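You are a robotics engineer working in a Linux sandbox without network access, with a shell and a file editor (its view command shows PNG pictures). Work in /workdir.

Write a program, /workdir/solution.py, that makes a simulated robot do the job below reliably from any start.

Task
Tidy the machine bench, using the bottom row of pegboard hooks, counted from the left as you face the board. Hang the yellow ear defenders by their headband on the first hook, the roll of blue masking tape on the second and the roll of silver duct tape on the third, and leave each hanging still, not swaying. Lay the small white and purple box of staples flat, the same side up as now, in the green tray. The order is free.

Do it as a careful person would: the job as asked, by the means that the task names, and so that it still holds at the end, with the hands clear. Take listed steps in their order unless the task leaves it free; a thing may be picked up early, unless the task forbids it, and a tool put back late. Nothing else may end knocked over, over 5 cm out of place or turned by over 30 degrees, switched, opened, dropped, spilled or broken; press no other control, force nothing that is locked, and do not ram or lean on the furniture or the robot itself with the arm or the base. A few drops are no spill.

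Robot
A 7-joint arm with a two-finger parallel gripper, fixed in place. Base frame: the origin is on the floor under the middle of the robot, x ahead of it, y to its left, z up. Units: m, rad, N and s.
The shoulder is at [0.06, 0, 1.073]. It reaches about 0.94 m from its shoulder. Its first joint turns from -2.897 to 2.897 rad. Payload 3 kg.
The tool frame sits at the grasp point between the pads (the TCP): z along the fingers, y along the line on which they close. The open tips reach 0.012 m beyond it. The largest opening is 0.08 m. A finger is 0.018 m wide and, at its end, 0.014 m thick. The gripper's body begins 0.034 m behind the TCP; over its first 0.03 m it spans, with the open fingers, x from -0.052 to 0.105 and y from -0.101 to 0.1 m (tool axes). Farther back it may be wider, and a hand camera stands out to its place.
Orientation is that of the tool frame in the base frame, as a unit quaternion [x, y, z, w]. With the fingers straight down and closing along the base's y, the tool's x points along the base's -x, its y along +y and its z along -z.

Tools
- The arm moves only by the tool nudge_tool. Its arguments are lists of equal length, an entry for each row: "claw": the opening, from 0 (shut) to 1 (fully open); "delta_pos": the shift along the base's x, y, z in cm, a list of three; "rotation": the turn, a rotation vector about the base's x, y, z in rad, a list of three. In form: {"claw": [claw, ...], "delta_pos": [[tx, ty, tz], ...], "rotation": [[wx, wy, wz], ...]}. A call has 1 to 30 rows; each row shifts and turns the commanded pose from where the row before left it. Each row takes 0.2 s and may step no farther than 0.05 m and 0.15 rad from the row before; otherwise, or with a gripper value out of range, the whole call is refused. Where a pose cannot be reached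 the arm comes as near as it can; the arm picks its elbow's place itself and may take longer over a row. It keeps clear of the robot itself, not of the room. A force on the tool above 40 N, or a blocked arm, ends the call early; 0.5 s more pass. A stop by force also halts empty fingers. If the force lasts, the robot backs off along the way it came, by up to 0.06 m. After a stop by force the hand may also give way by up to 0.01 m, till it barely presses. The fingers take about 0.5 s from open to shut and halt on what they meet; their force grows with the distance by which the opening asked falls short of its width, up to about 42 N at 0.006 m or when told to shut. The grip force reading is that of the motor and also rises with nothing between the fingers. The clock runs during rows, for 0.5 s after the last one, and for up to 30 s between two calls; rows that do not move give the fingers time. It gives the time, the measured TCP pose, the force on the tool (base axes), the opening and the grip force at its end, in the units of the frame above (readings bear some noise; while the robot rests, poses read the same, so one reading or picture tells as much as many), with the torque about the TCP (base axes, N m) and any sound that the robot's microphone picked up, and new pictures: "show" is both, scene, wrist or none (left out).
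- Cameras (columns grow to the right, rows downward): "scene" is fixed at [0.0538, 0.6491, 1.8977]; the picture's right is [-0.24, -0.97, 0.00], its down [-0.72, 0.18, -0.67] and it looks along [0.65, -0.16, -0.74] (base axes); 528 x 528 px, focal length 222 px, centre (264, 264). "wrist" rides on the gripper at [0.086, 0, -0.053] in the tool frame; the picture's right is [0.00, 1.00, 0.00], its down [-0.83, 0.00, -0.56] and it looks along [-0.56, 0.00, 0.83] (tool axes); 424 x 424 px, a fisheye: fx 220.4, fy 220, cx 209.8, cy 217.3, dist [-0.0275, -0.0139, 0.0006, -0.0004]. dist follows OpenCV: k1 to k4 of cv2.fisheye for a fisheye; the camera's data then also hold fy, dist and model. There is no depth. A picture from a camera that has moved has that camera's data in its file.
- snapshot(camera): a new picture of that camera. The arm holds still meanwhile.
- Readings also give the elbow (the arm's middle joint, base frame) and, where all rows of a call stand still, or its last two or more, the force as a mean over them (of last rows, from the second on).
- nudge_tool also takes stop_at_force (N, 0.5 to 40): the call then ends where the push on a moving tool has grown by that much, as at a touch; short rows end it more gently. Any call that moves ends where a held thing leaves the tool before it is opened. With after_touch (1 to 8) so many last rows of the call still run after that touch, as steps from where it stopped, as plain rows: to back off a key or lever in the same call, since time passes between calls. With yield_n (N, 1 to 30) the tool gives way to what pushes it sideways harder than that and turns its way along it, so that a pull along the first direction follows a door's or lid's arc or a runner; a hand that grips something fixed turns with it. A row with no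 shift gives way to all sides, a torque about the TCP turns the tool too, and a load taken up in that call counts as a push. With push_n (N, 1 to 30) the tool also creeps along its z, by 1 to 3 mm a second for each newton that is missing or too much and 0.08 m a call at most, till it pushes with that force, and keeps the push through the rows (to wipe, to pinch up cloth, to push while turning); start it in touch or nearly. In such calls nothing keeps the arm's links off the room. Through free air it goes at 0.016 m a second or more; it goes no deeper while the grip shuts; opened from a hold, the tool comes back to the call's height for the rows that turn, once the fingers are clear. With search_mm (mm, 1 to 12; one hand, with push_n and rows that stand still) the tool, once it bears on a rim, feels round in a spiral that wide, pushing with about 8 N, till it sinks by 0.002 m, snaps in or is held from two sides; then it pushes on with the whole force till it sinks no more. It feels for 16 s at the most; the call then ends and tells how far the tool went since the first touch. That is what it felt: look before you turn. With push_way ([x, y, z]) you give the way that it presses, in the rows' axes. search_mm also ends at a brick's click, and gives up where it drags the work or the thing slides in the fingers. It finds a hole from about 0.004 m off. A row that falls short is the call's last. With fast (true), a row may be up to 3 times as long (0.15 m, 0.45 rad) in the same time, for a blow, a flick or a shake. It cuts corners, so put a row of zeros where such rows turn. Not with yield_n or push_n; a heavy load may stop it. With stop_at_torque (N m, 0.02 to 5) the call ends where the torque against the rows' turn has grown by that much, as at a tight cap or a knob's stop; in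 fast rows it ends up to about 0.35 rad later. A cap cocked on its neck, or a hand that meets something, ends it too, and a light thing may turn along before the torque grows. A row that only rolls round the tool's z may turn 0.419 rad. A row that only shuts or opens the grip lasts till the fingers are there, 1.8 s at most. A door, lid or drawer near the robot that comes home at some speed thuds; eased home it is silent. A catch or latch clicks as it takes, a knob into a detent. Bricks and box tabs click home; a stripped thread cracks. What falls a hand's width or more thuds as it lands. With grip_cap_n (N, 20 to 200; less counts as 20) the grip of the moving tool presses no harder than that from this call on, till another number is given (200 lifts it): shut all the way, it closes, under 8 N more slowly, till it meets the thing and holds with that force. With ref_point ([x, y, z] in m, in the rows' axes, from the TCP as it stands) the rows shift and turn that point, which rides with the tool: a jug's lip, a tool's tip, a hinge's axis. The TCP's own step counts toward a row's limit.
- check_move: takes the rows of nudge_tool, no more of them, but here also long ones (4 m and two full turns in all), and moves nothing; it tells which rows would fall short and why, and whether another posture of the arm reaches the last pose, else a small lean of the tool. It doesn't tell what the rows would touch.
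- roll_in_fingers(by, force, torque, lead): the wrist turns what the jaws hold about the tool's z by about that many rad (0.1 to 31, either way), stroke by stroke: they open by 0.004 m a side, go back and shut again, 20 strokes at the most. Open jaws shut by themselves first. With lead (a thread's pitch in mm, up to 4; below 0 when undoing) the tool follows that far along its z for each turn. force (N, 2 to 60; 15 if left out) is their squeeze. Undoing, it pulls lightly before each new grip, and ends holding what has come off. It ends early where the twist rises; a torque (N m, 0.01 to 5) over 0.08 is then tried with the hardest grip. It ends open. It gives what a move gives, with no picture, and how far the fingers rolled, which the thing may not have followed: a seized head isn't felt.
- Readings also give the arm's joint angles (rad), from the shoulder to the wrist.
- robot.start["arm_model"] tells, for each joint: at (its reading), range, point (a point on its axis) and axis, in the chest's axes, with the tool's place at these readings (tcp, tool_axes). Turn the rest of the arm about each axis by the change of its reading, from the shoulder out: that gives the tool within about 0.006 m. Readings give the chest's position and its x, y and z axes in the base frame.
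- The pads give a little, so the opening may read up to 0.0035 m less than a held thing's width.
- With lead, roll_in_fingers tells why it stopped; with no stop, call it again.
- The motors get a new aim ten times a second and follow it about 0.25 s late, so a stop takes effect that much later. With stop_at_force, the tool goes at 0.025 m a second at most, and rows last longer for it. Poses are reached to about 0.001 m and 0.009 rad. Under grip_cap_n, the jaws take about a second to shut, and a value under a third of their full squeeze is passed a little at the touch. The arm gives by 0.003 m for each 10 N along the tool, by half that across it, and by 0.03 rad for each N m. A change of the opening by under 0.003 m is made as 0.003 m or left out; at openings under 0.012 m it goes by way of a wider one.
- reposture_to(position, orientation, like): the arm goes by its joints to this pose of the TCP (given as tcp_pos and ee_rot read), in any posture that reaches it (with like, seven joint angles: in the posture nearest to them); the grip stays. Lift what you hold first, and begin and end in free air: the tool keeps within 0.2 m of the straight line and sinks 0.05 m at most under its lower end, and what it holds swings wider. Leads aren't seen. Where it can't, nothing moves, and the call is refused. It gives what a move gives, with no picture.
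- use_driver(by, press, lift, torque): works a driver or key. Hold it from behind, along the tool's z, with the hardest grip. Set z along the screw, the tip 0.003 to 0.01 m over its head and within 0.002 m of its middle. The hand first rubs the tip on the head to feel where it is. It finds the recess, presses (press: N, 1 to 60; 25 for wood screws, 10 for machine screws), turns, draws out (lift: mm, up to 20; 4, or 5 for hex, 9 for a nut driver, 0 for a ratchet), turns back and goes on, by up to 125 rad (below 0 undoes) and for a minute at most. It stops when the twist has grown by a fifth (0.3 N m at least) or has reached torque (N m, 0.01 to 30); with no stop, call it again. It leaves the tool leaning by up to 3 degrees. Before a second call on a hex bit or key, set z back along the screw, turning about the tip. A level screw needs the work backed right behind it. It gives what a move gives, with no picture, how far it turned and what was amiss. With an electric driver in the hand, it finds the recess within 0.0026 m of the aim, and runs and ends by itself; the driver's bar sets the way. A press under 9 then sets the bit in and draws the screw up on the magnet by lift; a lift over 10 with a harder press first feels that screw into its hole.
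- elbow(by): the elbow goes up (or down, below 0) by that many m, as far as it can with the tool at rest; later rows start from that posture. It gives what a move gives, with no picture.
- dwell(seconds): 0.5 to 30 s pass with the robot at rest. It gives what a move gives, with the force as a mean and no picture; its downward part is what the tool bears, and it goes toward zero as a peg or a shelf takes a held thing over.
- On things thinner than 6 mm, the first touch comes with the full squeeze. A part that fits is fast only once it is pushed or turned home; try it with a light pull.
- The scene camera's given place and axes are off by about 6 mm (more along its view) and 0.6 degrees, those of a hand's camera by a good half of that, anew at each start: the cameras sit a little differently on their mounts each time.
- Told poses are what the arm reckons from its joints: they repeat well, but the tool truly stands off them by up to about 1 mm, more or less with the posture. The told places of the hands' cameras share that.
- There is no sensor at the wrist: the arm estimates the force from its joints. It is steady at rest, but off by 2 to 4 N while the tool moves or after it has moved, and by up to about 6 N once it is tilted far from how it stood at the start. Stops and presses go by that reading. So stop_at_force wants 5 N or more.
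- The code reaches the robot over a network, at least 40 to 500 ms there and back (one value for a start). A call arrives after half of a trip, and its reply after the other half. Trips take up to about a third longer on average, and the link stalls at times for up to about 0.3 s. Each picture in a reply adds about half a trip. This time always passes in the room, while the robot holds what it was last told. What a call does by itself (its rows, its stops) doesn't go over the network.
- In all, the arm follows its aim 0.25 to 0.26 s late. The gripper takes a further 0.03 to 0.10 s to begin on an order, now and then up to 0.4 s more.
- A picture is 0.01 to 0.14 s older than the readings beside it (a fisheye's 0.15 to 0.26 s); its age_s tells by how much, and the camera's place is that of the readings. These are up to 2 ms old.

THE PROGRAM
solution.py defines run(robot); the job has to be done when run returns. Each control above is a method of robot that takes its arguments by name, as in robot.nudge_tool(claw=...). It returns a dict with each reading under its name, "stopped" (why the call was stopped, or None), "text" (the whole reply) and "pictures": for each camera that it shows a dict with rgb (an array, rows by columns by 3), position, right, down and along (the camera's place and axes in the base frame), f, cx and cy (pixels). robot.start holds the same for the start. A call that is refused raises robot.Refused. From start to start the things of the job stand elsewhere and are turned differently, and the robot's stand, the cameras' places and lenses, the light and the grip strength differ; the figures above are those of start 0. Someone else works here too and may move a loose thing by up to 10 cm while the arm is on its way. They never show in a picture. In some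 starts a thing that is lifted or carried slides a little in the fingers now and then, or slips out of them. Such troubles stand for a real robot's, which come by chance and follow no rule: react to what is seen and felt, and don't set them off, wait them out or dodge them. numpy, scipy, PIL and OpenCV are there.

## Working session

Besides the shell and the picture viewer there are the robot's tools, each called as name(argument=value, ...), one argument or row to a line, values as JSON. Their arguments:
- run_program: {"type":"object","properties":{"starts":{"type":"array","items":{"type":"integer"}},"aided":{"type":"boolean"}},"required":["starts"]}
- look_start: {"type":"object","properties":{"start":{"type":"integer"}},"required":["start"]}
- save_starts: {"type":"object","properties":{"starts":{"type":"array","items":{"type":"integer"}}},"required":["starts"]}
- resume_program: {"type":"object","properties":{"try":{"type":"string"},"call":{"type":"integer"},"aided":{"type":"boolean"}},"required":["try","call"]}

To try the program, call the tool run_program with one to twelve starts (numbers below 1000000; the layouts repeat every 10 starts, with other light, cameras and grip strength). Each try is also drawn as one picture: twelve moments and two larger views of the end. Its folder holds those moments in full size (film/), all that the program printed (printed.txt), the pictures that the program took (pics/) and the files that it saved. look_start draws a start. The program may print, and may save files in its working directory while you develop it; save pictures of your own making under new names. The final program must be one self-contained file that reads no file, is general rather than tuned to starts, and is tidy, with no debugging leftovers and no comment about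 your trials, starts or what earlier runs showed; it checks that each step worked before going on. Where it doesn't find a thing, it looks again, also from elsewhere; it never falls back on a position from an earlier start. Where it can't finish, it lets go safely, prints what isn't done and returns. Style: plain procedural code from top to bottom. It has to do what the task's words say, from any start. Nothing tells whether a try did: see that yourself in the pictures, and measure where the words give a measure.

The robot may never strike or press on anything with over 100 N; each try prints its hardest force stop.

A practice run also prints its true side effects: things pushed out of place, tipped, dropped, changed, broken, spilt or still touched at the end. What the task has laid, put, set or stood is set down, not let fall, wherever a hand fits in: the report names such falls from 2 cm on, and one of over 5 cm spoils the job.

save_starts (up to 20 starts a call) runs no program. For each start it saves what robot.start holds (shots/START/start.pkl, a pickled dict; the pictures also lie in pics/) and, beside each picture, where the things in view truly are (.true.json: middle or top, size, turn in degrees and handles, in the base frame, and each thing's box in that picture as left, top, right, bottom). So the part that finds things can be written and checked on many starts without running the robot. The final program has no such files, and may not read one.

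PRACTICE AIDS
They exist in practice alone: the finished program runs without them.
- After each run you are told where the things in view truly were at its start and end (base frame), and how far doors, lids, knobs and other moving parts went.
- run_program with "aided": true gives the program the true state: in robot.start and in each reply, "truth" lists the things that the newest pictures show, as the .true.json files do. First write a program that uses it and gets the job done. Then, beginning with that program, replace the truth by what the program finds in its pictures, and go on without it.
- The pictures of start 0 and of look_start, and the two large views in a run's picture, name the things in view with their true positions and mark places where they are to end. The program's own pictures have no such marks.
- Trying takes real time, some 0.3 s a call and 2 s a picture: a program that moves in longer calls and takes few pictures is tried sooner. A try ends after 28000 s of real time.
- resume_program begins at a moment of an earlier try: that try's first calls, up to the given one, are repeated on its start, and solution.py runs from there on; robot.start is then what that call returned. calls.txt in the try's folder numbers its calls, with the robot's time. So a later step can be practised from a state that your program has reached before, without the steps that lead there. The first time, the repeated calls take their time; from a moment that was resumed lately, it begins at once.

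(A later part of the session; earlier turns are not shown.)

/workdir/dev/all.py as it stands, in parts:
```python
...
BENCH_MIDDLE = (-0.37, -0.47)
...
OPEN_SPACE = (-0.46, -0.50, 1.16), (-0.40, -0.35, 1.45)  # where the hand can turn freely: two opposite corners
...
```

```bash
sed -n 880,1320p /workdir/solution.py
```

```text
# ---------------------------------------------------------------- taking a thing

DOWN = frame(Y, X, -Z)  # a tool that points along a thing's -z and closes along its x


def lies_right(name, pose):
    """Whether a thing lies well enough to be taken straight to its place."""
    return pose[2, 2] > 0.7 if name == BOX else abs(pose[2, 2]) > 0.6


def box_grip(along, height, tip):
    """Across the box's width, with the camera towards its x and tipped up."""
    return turn(Z, -np.pi / 2) @ shift(0, along, height) @ DOWN @ turn(Y, tip)


def carrying_grips(s, name):
    """The ways to take a thing to its place: a cost, the tool's pose in the thing's frame, the width held."""
    if name == BOX:  # best with the camera tipped up, clear of the tray's rim
        return [((45 * along) ** 2 + 200 * (height - 0.005) + cost + 4 * (along > 0 >= tip),
                 turn(Z, spin) @ box_grip(along, height, tip), 0.039)
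                for spin in (0, np.pi) for along in (0, -0.015, 0.015, -0.03, 0.03) for height in (0.005, 0.01)
                for tip, cost in ((0.17, 0), (0.33, 0.3), (0, 0.4), (0.5, 0.8), (-0.2, 1.5))]
    if name == EAR:  # by one cup, so that the headband stays free
        grips = [(roll, shift(0.038 * side, 0.02, 0.016) @ DOWN @ turn(Z, roll))
                 for side in (1, -1) for roll in (0, np.pi)]
        return [(cost + 0.5 * best_spin(s, name, inv(grip))[0], grip, 0.05) for cost, grip in grips]
    # A roll is taken by its wall. A little tipped, the wrist need not pass through its straight posture on the way
    # up. Tipped more, the hand reaches nearer to the robot, though it may then have to take a new grip.
    radius, height, width = (0.047, 0.004, 0.018) if name == BLUE else (0.0478, 0.017, 0.0195)
    grips = [(8 * tip * (tip > 0.3), shift(radius * side, 0, height) @ DOWN @ turn(Y, tip))
             for side in (1, -1) for tip in [0.28] * (name == DUCT) + [0, 0.45, 0.68]]
    grips = [(cost + min(6, 0.5 * best_spin(s, name, inv(grip))[0]), grip) for cost, grip in grips]
    return [(cost, turn(Z, spin) @ grip, width) for cost, grip in grips for spin in np.arange(24) * np.pi / 12]


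def righting_grips(pose):
    """The ways to take the box when it has tumbled, best at one end and steeply tipped; in the same form."""
    grips, on_end = [], abs(pose[2, 0]) > 0.7
    for quarter in range(4):
        width, top = (0.024, 0.013) if quarter % 2 else (0.039, 0.007)
        for spin in (0, np.pi):
            face = turn(X, quarter * np.pi / 2) @ turn(Z, spin)
            for cost, along, tip in ((0, -0.03, 0.75), (1, -0.034, 0.55), (12, 0, 0.17), (13, -0.03, 0.17)):
                grips.append((cost + 8 * (on_end and quarter > 0), face @ box_grip(along, top, tip), width))
    return [grip for grip in grips if points_down(pose @ grip[1])]


def crowding(s, tool, name, opening):
    """A cost for the open hand coming near the furniture and other things; endless if it would touch."""
    hand = np.vstack([moved(pose, hand_points(opening)) for pose in way_down(tool)])
    others = [moved(inv(tool) @ pose, SHAPES[other].points) for other, pose in s.places.items() if other != name]
    gaps = np.r_[[box_gaps(hand_boxes(opening), points).min() for points in others],
                 box_gaps(FURNITURE, hand).min(axis=0)]
    if gaps.min() < 0 or hand[:, 2].min() < BENCH_TOP + 0.001:
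        return np.inf
    tried = sum(distance(tool, old) < 0.02 and np.linalg.norm(turn_between(tool, old)) < 0.4 for old in s.blocked)
    return np.sum(np.maximum(0.045 / (gaps + 0.003) - 1.2, 0)) + 4 * tried


def way_down(tool):
    """Tool poses that lead to one at the bench: high up and clear of the shelf and the borer, then just over it."""
    farthest = np.interp(tool[1, 3], [-0.78, -0.70], [-0.50, -0.22])
    return shift(min(0, farthest - tool[0, 3]), 0, 0.15) @ tool, tool @ shift(0, 0, -0.055), tool


def room_round(s, name, pose):
    """How far a thing in this pose would lie from the furniture and the other things, seen from above."""
    outline = moved(pose, SHAPES[name].points[::7])
    gaps = [cdist(outline[:, :2], moved(place, SHAPES[other].points[::5])[:, :2]).min()
            for other, place in s.places.items() if other != name]
    return min([box_gaps(FURNITURE, outline * [1, 1, 0] + BENCH_TOP * Z).min(), *gaps])


def push_ways(s, name):
    """The ways to push a thing to open bench, with their costs and the best first; broadside if it stands on edge."""
    pose, ways = s.places[name], []
    for heading in np.arange(16) * np.pi / 8:
        way = moved(turn(Z, heading), X)
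        rooms = [room_round(s, name, shift(length * way) @ pose) for length in np.linspace(0, PUSH_LENGTH, 5)]
        end, beyond = (pose[:3, 3] + length * way for length in (PUSH_LENGTH, 1.5 * PUSH_LENGTH))
        if min(rooms) > min(rooms[0], 0.01) - 0.002 and over_bench(beyond):
            off_middle = np.linalg.norm(end[:2] - BENCH_MIDDLE)
            edgeways = np.hypot(*pose[:2, 2]) - abs(way @ pose[:3, 2])
            ways.append((20 * off_middle + 60 * max(0, 0.1 - rooms[-1]) + 8 * edgeways, way))
    return sorted(ways, key=lambda way: way[0])


def pushing_poses(outline, tool, way):
    """The poses on a line through a tool pose from which the shut fingertips are first to meet an outline."""
    backs = np.arange(-0.05, 0.15, 0.008)
    points = moved(inv(tool), outline) + backs[:, None, None] * (way @ tool[:3, :3])
    gaps = box_gaps(hand_boxes(0), points.reshape(-1, 3)).reshape(len(backs), len(outline), -1).min(axis=1)
    return [shift(-back * way) @ tool for back, here, ahead in zip(backs[2:], gaps[2:], gaps)
            if here.min() > 0.005 and ahead[0] < 0 < ahead[2:].min()]


def pushing_heights(bottom, top):
    """The heights for a push, each with a cost. A tall thing is to tip over; a low one can be caught at its top."""
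    heights = [(0, height) for height in np.arange(bottom + 0.02, top - 0.002, 0.02)]
    return heights[-2:] if top - bottom > 0.09 else heights + [(3, top + 0.005)] * int(top - bottom < 0.05)


def pushes(s, name):
    """The ways to push a thing with shut fingers: a cost, the tool's pose, no opening and the tool's shift."""
    outline, options = moved(s.places[name], SHAPES[name].points), []
    heights = pushing_heights(outline[:, 2].min(), outline[:, 2].max())
    for cost, way in push_ways(s, name):
        push = (PUSH_LENGTH + 0.01) * way
        for aside, (extra, height) in product([0, -0.02, 0.02, -0.04, 0.04, -0.08, 0.08], heights):
            place = s.places[name][:2, 3] + aside * np.cross(Z, way)[:2]
            for (pitch, heading), roll in product(LEANS, np.arange(8) * np.pi / 4):
                for tool in pushing_poses(outline, hand_pose([*place, height], pitch, heading, roll), way):
                    tight = max(crowding(s, pose, name, 0) for pose in (tool, shift(push) @ tool))
                    options.append((12 + cost + extra + tight + 50 * abs(aside) + abs(pitch), tool, 0, push))
        if sum(option[0] < 20 + cost for option in options) > 100:
            break
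    return options


def cheapest(s, options, limit=np.inf):
    """Of some (cost, tool pose, ...) at the bench, the best one with the arm's posture counted in, or None."""
    best = None
    for option in sorted(options, key=lambda option: option[0]):
        cost, tool = option[:2]
        if cost >= limit:
            break
        twist = np.linalg.norm(turn_between(tool_pose(s), tool))
        cost += posture_for(s, *way_down(tool))[0] + (0.3 if s.held else 0.1) * twist
        limit, best = (cost, option[1:]) if cost < limit else (limit, best)
    return best


def choose_approach(s, name):
    """The tool's pose in a thing's frame and the fingers' opening; and a push, where there is no good grip."""
    if name != BOX and s.places[name][2, 2] < 0:
        s.places[name] = s.places[name] @ turn(Y, np.pi)  # both sides are alike
    pose = s.places[name]
    grips = carrying_grips(s, name) if lies_right(name, pose) else righting_grips(pose) if name == BOX else []
    options = [(cost + crowding(s, pose @ grip, name, width + SLACK[name]), pose @ grip, width + SLACK[name], None)
               for cost, grip, width in grips]
    best = cheapest(s, options, 14) or cheapest(s, options + pushes(s, name))
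    if best is None:
        raise RuntimeError(f"there is no room for the hand at the {name}")
    return inv(pose) @ best[0], *best[1:]


def approach(s, name):
    """Bring the fingers to a thing, looking again on the way in case it has been moved.

    Returns the push that is planned from there, if any.
    """
    for _ in range(5):
        grip, opening, push = choose_approach(s, name)
        travel(s, *way_down(s.places[name] @ grip))
        set_fingers(s, opening)
        if look_again(s, name) > 0.012:
            continue
        high, low, _ = way_down(s.places[name] @ grip)
        clear = glide(s, low, touch=8)
        level_view = low[2, 0] < -0.45  # there a pale thing can't be told from the walls behind it
        if not clear or level_view or look_again(s, name) < 0.012:
            break
        glide(s, high, step=0.02)
        look_again(s, name)
    else:
        raise RuntimeError(f"the {name} was not seen twice in one place")
    _, low, tool = way_down(s.places[name] @ grip)
    if clear:
        glide(s, low, tool, touch=8)
    if distance(tool_pose(s), tool) > 0.005:
        s.blocked.append(tool)
        raise RuntimeError(f"the hand met something on its way to the {name}")
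    return push


def push_along(s, name, push):
    """Shift the tool, and with it the thing before the fingers, and rise."""
    tool = tool_pose(s)
    del s.places[name]
    s.blocked.append(tool)  # if the thing stays put, another push is tried next
    glide(s, shift(push) @ tool, touch=12)
    high, low, clear = way_down(shift(-0.06 * push) @ tool_pose(s))
    glide(s, clear, low, high, step=0.015)


def pick_up(s, name):
    """Shut the fingers on the thing between them and lift it."""
    tool, opening = tool_pose(s), s.opening
    set_fingers(s, 0)
    if abs(s.reply["width"] + SLACK[name] - opening) > 0.006:
        s.blocked.append(tool)
        set_fingers(s, opening)
        raise RuntimeError(f"could not take hold of the {name}")
    s.taken_from = s.places.pop(name)
    s.held, s.in_hand = name, inv(tool) @ s.taken_from
    if not glide(s, *way_down(tool)[1::-1], step=0.015):
        raise RuntimeError(f"the {name} could not be lifted")


def let_go(s, gap):
    """Open the fingers by a little more than what they hold."""
    s.held = None
    set_fingers(s, min(0.08, s.reply["width"] + gap))


# ---------------------------------------------------------------- hanging a thing up

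def hanging_pose(s, name):
    out, under = SEAT[name]
    return shift(s.hooks[name] - out * X - under * Z) @ frame(-Y, Z, -X)


def way_onto_hook(s, name, in_hand, spin):
    """Tool poses for a held thing: before its hook, in over the tip, and just over and under its seat."""
    seated = hanging_pose(s, name) @ turn(Z, spin) @ inv(in_hand)
    aside = 0.005 * np.sign(seated[1, 3] - s.hooks[name][1])  # keeps the inner finger from the hook
    return (shift(SEAT[name][0] - 0.16, aside, 0.034) @ seated, shift(-0.003, aside, 0.034) @ seated,
            shift(0, 0, 0.012) @ seated, shift(0, 0, -0.012) @ seated)


def best_spin(s, name, in_hand):
    """The cost of hanging a thing so held, and its turn about the hook: a roll is held at its left or right."""
    side = np.arctan2(*inv(in_hand)[1::-1, 3])
    best = (np.inf, 0)
    for off in [0] if name == EAR else [0, 0.3, -0.3]:
        for spin in [0] if name == EAR else [off - side, off - side + np.pi]:
            way = way_onto_hook(s, name, in_hand, spin)
            gap = box_gaps(FURNITURE, moved(way[-1], hand_points(0.04))).min()
            if best[0] > 0.7 and gap > 0.003 and abs(in_hand[2, 2]) > 0.85:
                best = min(best, (posture_for(s, *way)[0] + abs(off) + 150 * max(0, 0.015 - gap), spin))
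    return best


def hang(s, name):
    """Thread the held thing over its hook, lower it until the hook bears it, let go and draw back.

    False, with the thing still held, if that can't be done with this grip.
    """
    cost, spin = best_spin(s, name, s.in_hand)
    if cost == np.inf:
        return False
    place = (tool_pose(s) @ s.in_hand)[:3, 3]
    above_middle = np.clip(place, (-0.42, -0.52, 1.28), (-0.33, -0.38, 1.28))
    if not glide(s, shift(above_middle - place) @ tool_pose(s), step=0.02):
        raise RuntimeError(f"the {name} could not be lifted")
    for _ in range(4):
        travel(s, *way_onto_hook(s, name, s.in_hand, spin))
        check_in_hand(s)
        before, inside, over, under = way_onto_hook(s, name, s.in_hand, spin)
        if glide(s, before) and glide(s, inside, over, touch=8) and not glide(s, under, step=0.003, touch=5):
            break
        glide(s, inside, before, step=0.015)
    else:
        raise RuntimeError(f"could not get the {name} onto the hook")
    let_go(s, 0.014)
    glide(s, tool_pose(s) @ shift(0, 0, -0.05), step=0.008)
    glide(s, shift(-0.22 - tool_pose(s)[0, 3], 0, 0) @ tool_pose(s))
    wait_till_still(s, name)
    return True


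def seen_on_hook(s, name, hunch):
    """The pose in which a new picture shows a thing on its hook, or None."""
    view = look(s)
    pose = refine(s, [view], name, hunch, range(6) if name == EAR else (0, 1, 2, 5), step=0.004)
    score = likeness(s, [view], name, pose)
    return pose if score > 0.4 and distance(pose, hanging_pose(s, name)) < 0.035 else None


def wait_till_still(s, name):
    """Watch a thing on its hook until it no longer sways."""
    for _ in range(8):
        seen = [hanging_pose(s, name)]
        for _ in range(3):
            seen.append(seen_on_hook(s, name, seen[-1]))
            if seen[-1] is None:
                raise RuntimeError(f"the {name} did not stay on the hook")
        if np.ptp([pose[1, 3] for pose in seen[1:]]) < 0.0008:
            return
        s.reply = s.robot.dwell(seconds=8)
    raise RuntimeError(f"the {name} does not come to rest")


# ---------------------------------------------------------------- setting a thing down

def set_down(s, tool, gap):
    """Lower the held thing until it is borne at about the given tool pose, let go and rise."""
    high, low, _ = way_down(tool)
    travel(s, high, low, tool)
    borne = (glide(s, low, shift(0, 0, 0.012) @ tool, touch=8)
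             and not glide(s, shift(0, 0, -0.015) @ tool, step=0.003, touch=5))
    if borne:
        let_go(s, gap)
    else:
        s.blocked.append(tool)
    glide(s, tool_pose(s) @ shift(0, 0, -0.045), high, step=0.015)
    return borne


def place_in_tray(s):
    """The tool pose for laying the box flat on the tray's floor that leaves the most room, or None."""
    tools = [s.places[TRAY] @ shift(place) @ turn(Z, heading) @ inv(s.in_hand)
             for heading in (0, -0.3, 0.3, np.pi, np.pi - 0.3, np.pi + 0.3)
             for place in grid([0, -0.012, 0.012, -0.024, 0.024], [0, -0.018, 0.018], [-0.0195])]
    offsets = [(inv(s.places[TRAY]) @ tool @ s.in_hand)[0, 3] for tool in tools]
    best = cheapest(s, [(crowding(s, tool, BOX, 0.055) + (50 * off) ** 2, tool) for tool, off in zip(tools, offsets)])
    return best and best[0]


def lay_in_tray(s):
    """Lay the held box in the tray. False, with the box still held, if that can't be done with this grip."""
    checked = False
    for _ in range(8):
        tool = place_in_tray(s)
        if tool is None:
            break
        if not checked:
            travel(s, *way_down(tool))
            check_in_hand(s)
            checked = look_again(s, TRAY) < 0.02
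        elif set_down(s, tool, SLACK[BOX]):
            s.places[BOX] = tool @ s.in_hand
            look_again(s, TRAY)
            look_again(s, BOX)
            if not lies_in_tray(s):
                raise RuntimeError("the staple box does not lie flat in the tray")
            return True
        else:
            checked = False
    return False


def lies_in_tray(s):
    pose = inv(s.places[TRAY]) @ s.places[BOX]
    return pose[2, 2] > 0.97 and np.all(np.abs(moved(pose, SHAPES[BOX].points)) < [0.105, 0.155, 0.045])


def lay_ready(s, name):
    """Put the held thing down in the bench's middle for a new grip, as it should lie or a step nearer to that."""
    check_in_hand(s)
    lies, options = [(0, SHAPES[name].lies[0][0])], []
    if name == BOX:
        lies += [(10, ON_END), (10, inv(ON_END))] + [(20, turn(X, k * np.pi / 2)) for k in (1, 2, 3)]
    places = grid([-0.26, -0.33, -0.40, -0.47], [-0.36, -0.43, -0.50, -0.57], np.arange(8) * np.pi / 4)
    for (cost, lie), (x, y, heading) in product(lies, places):
        pose = shift(x, y, 0) @ turn(Z, heading) @ resting(name, lie, BENCH_TOP)
        tool, room = pose @ inv(s.in_hand), min(0.1, room_round(s, name, pose))
        if points_down(tool) and room > 0.015:
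            if name == BOX:
                next_tool = pose @ (box_grip(0, 0.005, 0.17) if cost == 0 else righting_grips(pose)[0][1])
                cost += min(8, posture_for(s, *way_down(next_tool))[0] + crowding(s, next_tool, BOX, 0.055))
            options.append((cost + 40 * (0.1 - room) + crowding(s, tool, name, 0.07), tool))
    best = cheapest(s, options)
    if best is None or not set_down(s, best[0], 0.025 if name == BOX else SLACK[name]):
        raise RuntimeError(f"could not put the {name} down for a new grip")


# ---------------------------------------------------------------- the job

def put_away(s, name):
    """Take a thing to its place. One that has tumbled or lies in a tight spot is laid better first."""
    wanted = {name, TRAY} if name == BOX else {name}
    for _ in range(6):
        if wanted - set(s.places) or wanted & s.doubtful:
            survey(s, wanted)
        if wanted - set(s.places):
            raise RuntimeError(f"could not find the {' and the '.join(wanted - set(s.places))}")
        push = approach(s, name)
        if push is not None:
            push_along(s, name, push)
            continue
        pick_up(s, name)
        if lies_right(name, s.taken_from) and (lay_in_tray(s) if name == BOX else hang(s, name)):
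            return
        lay_ready(s, name)
    raise RuntimeError(f"the {name} could not be laid ready")


def back_off(s):
    """After trouble: back away, and put down what is still held where it was taken from."""
    here = tool_pose(s)
    here = here @ shift(0, 0, -np.clip(0.985 - here[2, 3], 0, 0.07) if points_down(here) else -0.05)
    glide(s, here, shift(min(0, -0.22 - here[0, 3]), 0, max(0, 1.06 - here[2, 3])) @ here, step=0.015)
    if s.held:
        high, low, tool = way_down(s.taken_from @ inv(s.in_hand))
        travel(s, high, low, tool)
        glide(s, low, shift(0, 0, -0.03) @ tool, step=0.005, touch=6)
        let_go(s, 0.02)
        glide(s, low, high, step=0.015)


def check_hooks(s):
    """Look along the hooks: what hangs there is done, and what does not is still to do."""
    travel(s, hand_pose((-0.30, -0.32, 1.47), 1.0))
    for name in SEAT:
        hangs = seen_on_hook(s, name, hanging_pose(s, name)) is not None
        if hangs and name in s.to_do:
            wait_till_still(s, name)
            s.to_do.remove(name)
        elif not hangs and name not in s.to_do:
            s.to_do.append(name)


def run(robot):
    s = SimpleNamespace(robot=robot, reply=robot.start, base=np.eye(4), mount=np.eye(4), knows_room=False,
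                        opening=0.08, held=None, places={}, doubtful=set(), blocked=[], undisturbed=True, label_up=1,
                        to_do=[EAR, DUCT, BLUE, BOX])
    s.white = np.median(robot.start["pictures"]["wrist"]["rgb"][388:408, 170:250].reshape(-1, 3), axis=0) + 2
    try:
        s.hooks = find_hooks(s)
    except (RuntimeError, robot.Refused) as trouble:
        print(f"Nothing is done: {trouble}.")
        return
    failures = dict.fromkeys(s.to_do, 0)
    while s.to_do and min(failures[name] for name in s.to_do) < 12:
        name = min(s.to_do, key=lambda name: failures[name] // 3)
        try:
            if not s.undisturbed and not s.places:
                back_off(s)
                if name in SEAT:
                    check_hooks(s)
            if name in s.to_do:
                put_away(s, name)
                s.to_do.remove(name)
            if not s.to_do:
                check_hooks(s)
        except (RuntimeError, robot.Refused) as trouble:
            print(f"Trouble: {trouble}.")
            failures[name] += 1
            s.undisturbed, s.places = False, {}
    for _ in range(3 if s.to_do else 0):
        try:
            back_off(s)
            break
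        except (RuntimeError, robot.Refused) as trouble:
            print(f"Trouble: {trouble}.")
    print("Not done: " + ", ".join(s.to_do) + "." if s.to_do else "All is done.")
```

```bash
cd /workdir/dev; cp -r src src_v6; python - <<'E'
p='src/60_work.py'
t=open(p).read()
t=t.replace("""            off_middle = np.linalg.norm(end[:2] - BENCH_MIDDLE)
""","""            off_middle = np.linalg.norm(end[:2] - BENCH_MIDDLE) + 2 * max(0, OPEN_SPACE[0][0] - end[0])
""")
open(p,'w').write(t)
E
cat t57.py; cat d_tray_tail.py; cat build.sh
```

```text
# options per way for the box positions of the ping-pong
from tr import *
import off
off.DEBUG=lambda *a:None
s,log=loadrun('029_start202'); s.base=log[-1]['base']; s.mount=log[-1]['mount']; s.reply=log[168]
for n in eval(sys.argv[1]):
    s.places=truth(s,*log[n-1:n+4]); s.places={k:s.places[k] for k in (BOX,TRAY)}
    P=s.places[BOX]; print(n,P[:2,3].round(3),P[:2,0].round(2)); o=pushes(s,BOX)
    for c,w in push_ways(s,BOX):
        f=sorted([a for a in o if np.allclose(a[3],0.11*w) and a[0]<40],key=lambda a:a[0])[:60]
        f=sorted([(a[0]+posture_for(s,*way_down(a[1]))[0],a) for a in f],key=lambda a:a[0])
        if f and f[0][0]<99: t,a=f[0]; print('  way',w[:2].round(2),'cost %.1f total %.1f'%(c,t),'z',a[1][2,3].round(3),'aside',round(np.cross(w,(a[1]-P)[:3,3])[2],3),'lean',a[1][:2,2].round(1))


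_put_away = put_away
def put_away(s, name):
    """dev: only the box; first drop it beside the tray"""
    if name != BOX: raise SystemExit
    if s.undisturbed:
        rng = np.random.default_rng(int(s.robot.start['pictures']['wrist']['rgb'].sum()))
        survey(s, {BOX, TRAY}); approach(s, BOX); pick_up(s, BOX)
        for _ in range(3000):
            P = shift(rng.uniform(-0.56, -0.42), rng.uniform(-0.635, -0.605), 0.985) @ turn(Z, rng.choice([0, np.pi]) + rng.normal() * 0.25)
            T = P @ inv(s.in_hand)
            if posture_for(s, shift(0, 0, 0.08) @ T, T)[0] < 5: break
        travel(s, shift(0, 0, 0.08) @ T, T); glide(s, T, step=0.01)
        s.held = None; set_fingers(s, 0.06); DEBUG("SCATTERED", P[:3, 3])
        raise RuntimeError("dev drop")
    _put_away(s, name)
def check_hooks(s): pass
#!/bin/bash
# dev build: sources + debug hooks + optional test driver
cd /workdir/dev
cat src/[0-8]*.py dbg.py ${1:-src/90_run.py} > ../solution.py
```

```bash
cd /workdir/dev; ./build.sh d_tray.py; diff <(sed -n 1,83p d_tray.py) src/90_run.py | head -20
```

```text
(no output)
```

run_program(
  starts=[202,219,209],
  aided=true,
)

```text
start 202: the program ran to its end; ended at 397 s after 171 calls; force stops 0; side effects: none; picture: runs/030_start202/film.png
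truly, at the start (base frame, m): ear defenders middle [0.516, 0.332, 0.921], turned 45.0 degrees; bottom left pegboard hook top [0.324, 0.845, 1.503], turned -45.0 degrees; masking tape middle [0.233, 0.378, 0.892], turned 72.0 degrees; bottom second pegboard hook top [0.516, 0.677, 1.502], turned -45.0 degrees; duct tape middle [0.301, 0.12, 0.904], turned -157.0 degrees; bottom third pegboard hook top [0.665, 0.504, 1.503], turned -45.0 degrees; staple box middle [0.378, 0.277, 0.892], turned -13.0 degrees; offcuts tray inside top [0.537, 0.014, 0.928], turned 135.0 degrees; borer feed lever middle [0.721, -0.062, 1.324], turned to -0.0 degrees (shut 0.0, open 60.0); borer quill middle [0.711, 0.046, 1.114], slid to -0.0 (shut 0.0, open 0.05); borer spindle middle [0.711, 0.046, 1.018], turned to 0.0 degrees (shut 0.0, open 360.0); offcuts tray middle [0.537, 0.014, 0.96], turned 135.0 degrees
truly, at the end (base frame, m): ear defenders middle [0.318, 0.844, 1.418], turned -50.0 degrees; bottom left pegboard hook top [0.324, 0.845, 1.503], turned -45.0 degrees; masking tape middle [0.516, 0.678, 1.465], turned 145.0 degrees; bottom second pegboard hook top [0.516, 0.677, 1.502], turned -45.0 degrees; duct tape middle [0.666, 0.504, 1.465], turned 142.0 degrees; bottom third pegboard hook top [0.665, 0.504, 1.503], turned -45.0 degrees; putty jar middle [0.473, 0.684, 1.335], turned -51.0 degrees; putty jar middle [0.531, 0.627, 1.335], turned -49.0 degrees; putty jar middle [0.413, 0.744, 1.335], turned -46.0 degrees; putty jar middle [0.588, 0.57, 1.335], turned -44.0 degrees; masking tape middle [0.612, 0.594, 1.669], turned 124.0 degrees; masking tape middle [0.343, 0.864, 1.668], turned 125.0 degrees
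truly, parts that move: borer feed lever turns from 0 (shut) to 60 (open) degrees: -0 at the start, -0 to -0 on the way, -0 at the end; borer quill slides from 0 (shut) to 50 (open) mm: -0 at the start, -0 to -0 on the way, -0 at the end; borer spindle turns from 0 (shut) to 360 (open) degrees: 0 at the start, 0 to 0 on the way, 0 at the end; borer switch turns from -24 (shut) to 24 (open) degrees: -24 at the start, -24 to -24 on the way, -24 at the end; nailer contact tip slides from 0 (shut) to 6 (open) mm: -0 at the start, -0 to -0 on the way, -0 at the end; nailer trigger slides from 0 (shut) to 8 (open) mm: -0 at the start, -0 to -0 on the way, -0 at the end
Trouble: the staple box slipped out of the fingers.
Trouble: the staple box slipped out of the fingers.
All is done.

start 219: the program ran to its end; ended at 1247 s after 489 calls; force stops 0; side effects: none; picture: runs/030_start219/film.png
truly, at the start (base frame, m): ear defenders middle [0.681, -0.077, 0.921], turned -67.0 degrees; bottom left pegboard hook top [0.827, 0.418, 1.503], turned -90.0 degrees; masking tape middle [0.327, 0.128, 0.892], turned 122.0 degrees; bottom second pegboard hook top [0.843, 0.164, 1.502], turned -90.0 degrees; duct tape middle [0.315, -0.058, 0.904], turned -31.0 degrees; bottom third pegboard hook top [0.827, -0.064, 1.503], turned -90.0 degrees; staple box middle [0.577, 0.28, 0.892], turned -86.0 degrees; offcuts tray inside top [0.39, -0.32, 0.928], turned 90.0 degrees; putty jar middle [0.819, 0.037, 1.335], turned -89.0 degrees; putty jar middle [0.819, 0.118, 1.335], turned -94.0 degrees; putty jar middle [0.818, 0.199, 1.335], turned -96.0 degrees; putty jar middle [0.818, 0.284, 1.335], turned -91.0 degrees
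truly, at the end (base frame, m): ear defenders middle [0.82, 0.423, 1.418], turned -93.0 degrees; bottom left pegboard hook top [0.827, 0.418, 1.503], turned -90.0 degrees; masking tape middle [0.844, 0.164, 1.465], turned -98.0 degrees; bottom second pegboard hook top [0.843, 0.164, 1.502], turned -90.0 degrees; duct tape middle [0.828, -0.065, 1.465], turned -85.0 degrees; bottom third pegboard hook top [0.827, -0.064, 1.503], turned -90.0 degrees; staple box middle [0.398, -0.314, 0.94], turned 15.0 degrees; offcuts tray inside top [0.385, -0.333, 0.928], turned 88.0 degrees; putty jar middle [0.818, 0.199, 1.335], turned -96.0 degrees; putty jar middle [0.819, 0.118, 1.335], turned -94.0 degrees; putty jar middle [0.818, 0.284, 1.335], turned -91.0 degrees; putty jar middle [0.819, 0.037, 1.335], turned -89.0 degrees; masking tape middle [0.853, 0.037, 1.669], turned 79.0 degrees; masking tape middle [0.854, 0.418, 1.668], turned 80.0 degrees
truly, parts that move: borer switch turns from -24 (shut) to 24 (open) degrees: -24 at the start, -24 to -24 on the way, -24 at the end; borer quill slides from 0 (shut) to 50 (open) mm: -0 at the start, -0 to -0 on the way, -0 at the end; borer spindle turns from 0 (shut) to 360 (open) degrees: 0 at the start, 0 to 0 on the way, 0 at the end; nailer contact tip slides from 0 (shut) to 6 (open) mm: -0 at the start, -0 to -0 on the way, -0 at the end; nailer trigger slides from 0 (shut) to 8 (open) mm: -0 at the start, -0 to -0 on the way, -0 at the end; borer feed lever turns from 0 (shut) to 60 (open) degrees: -0 at the start, -0 to -0 on the way, -0 at the end
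Trouble: dev drop.
Trouble: the hand met something on its way to the staple box.
Trouble: the staple box was not seen twice in one place.
Trouble: the hand met something on its way to the staple box.
All is done.

start 209: the program ran to its end; ended at 498 s after 205 calls; force stops 0; side effects: none; picture: runs/030_start209/film.png
truly, at the start (base frame, m): ear defenders middle [0.681, -0.077, 0.921], turned -67.0 degrees; bottom left pegboard hook top [0.827, 0.418, 1.503], turned -90.0 degrees; masking tape middle [0.327, 0.128, 0.892], turned 122.0 degrees; bottom second pegboard hook top [0.843, 0.164, 1.502], turned -90.0 degrees; duct tape middle [0.315, -0.058, 0.904], turned -31.0 degrees; bottom third pegboard hook top [0.827, -0.064, 1.503], turned -90.0 degrees; staple box middle [0.577, 0.28, 0.892], turned -86.0 degrees; offcuts tray inside top [0.39, -0.32, 0.928], turned 90.0 degrees; putty jar middle [0.819, 0.037, 1.335], turned -89.0 degrees; putty jar middle [0.819, 0.118, 1.335], turned -94.0 degrees; putty jar middle [0.818, 0.199, 1.335], turned -96.0 degrees; putty jar middle [0.818, 0.284, 1.335], turned -91.0 degrees
truly, at the end (base frame, m): ear defenders middle [0.82, 0.422, 1.418], turned -95.0 degrees; bottom left pegboard hook top [0.827, 0.418, 1.503], turned -90.0 degrees; masking tape middle [0.843, 0.164, 1.465], turned -98.0 degrees; bottom second pegboard hook top [0.843, 0.164, 1.502], turned -90.0 degrees; duct tape middle [0.828, -0.064, 1.466], turned 73.0 degrees; bottom third pegboard hook top [0.827, -0.064, 1.503], turned -90.0 degrees; staple box middle [0.377, -0.294, 0.94], turned -163.0 degrees; offcuts tray inside top [0.389, -0.311, 0.928], turned 90.0 degrees; putty jar middle [0.818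, 0.199, 1.335], turned -96.0 degrees; putty jar middle [0.819, 0.118, 1.335], turned -94.0 degrees; putty jar middle [0.818, 0.284, 1.335], turned -91.0 degrees; putty jar middle [0.819, 0.037, 1.335], turned -89.0 degrees; masking tape middle [0.853, 0.037, 1.669], turned 79.0 degrees; masking tape middle [0.854, 0.418, 1.668], turned 80.0 degrees
truly, parts that move: borer switch turns from -24 (shut) to 24 (open) degrees: -24 at the start, -24 to -24 on the way, -24 at the end; borer quill slides from 0 (shut) to 50 (open) mm: -0 at the start, -0 to -0 on the way, -0 at the end; borer spindle turns from 0 (shut) to 360 (open) degrees: 0 at the start, 0 to 0 on the way, 0 at the end; nailer contact tip slides from 0 (shut) to 6 (open) mm: -0 at the start, -0 to -0 on the way, -0 at the end; nailer trigger slides from 0 (shut) to 8 (open) mm: -0 at the start, -0 to -0 on the way, -0 at the end; borer feed lever turns from 0 (shut) to 60 (open) degrees: -0 at the start, -0 to -0 on the way, -0 at the end
Trouble: dev drop.
All is done.
```

```bash
cd /workdir/dev; cp -r src src_v7; python final.py; cp ../solution.py final_v2.py; awk 'length>120' ../solution.py | wc -l; grep -n -i "debug\|trace\|truth\|open(" ../solution.py; cat endbox.py; python endbox.py '030_*'
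```

```text
unused globals []
1316 lines
0
# montage per run: first sight of the box (survey), the box in the tray, the hooks at the end
import glob, sys, cv2, numpy as np
rows=[]
for d in sorted(glob.glob('/workdir/runs/'+sys.argv[1])):
    p=sorted(glob.glob(d+'/pics/*wrist.png'))
    a=cv2.imread(p[-4])[40:330,67:357]; b=cv2.imread(p[-1])[60:350,67:357]
    im=np.vstack([a,b]); cv2.putText(im,d.split('start')[-1],(4,22),0,0.7,(0,0,255),2); rows.append(im)
while len(rows)%6: rows.append(0*rows[0])
cv2.imwrite("/workdir/dev/z.png",cv2.resize(np.vstack([np.hstack(rows[i:i+6]) for i in range(0,len(rows),6)]),None,fx=.7,fy=.7,interpolation=cv2.INTER_AREA))
```

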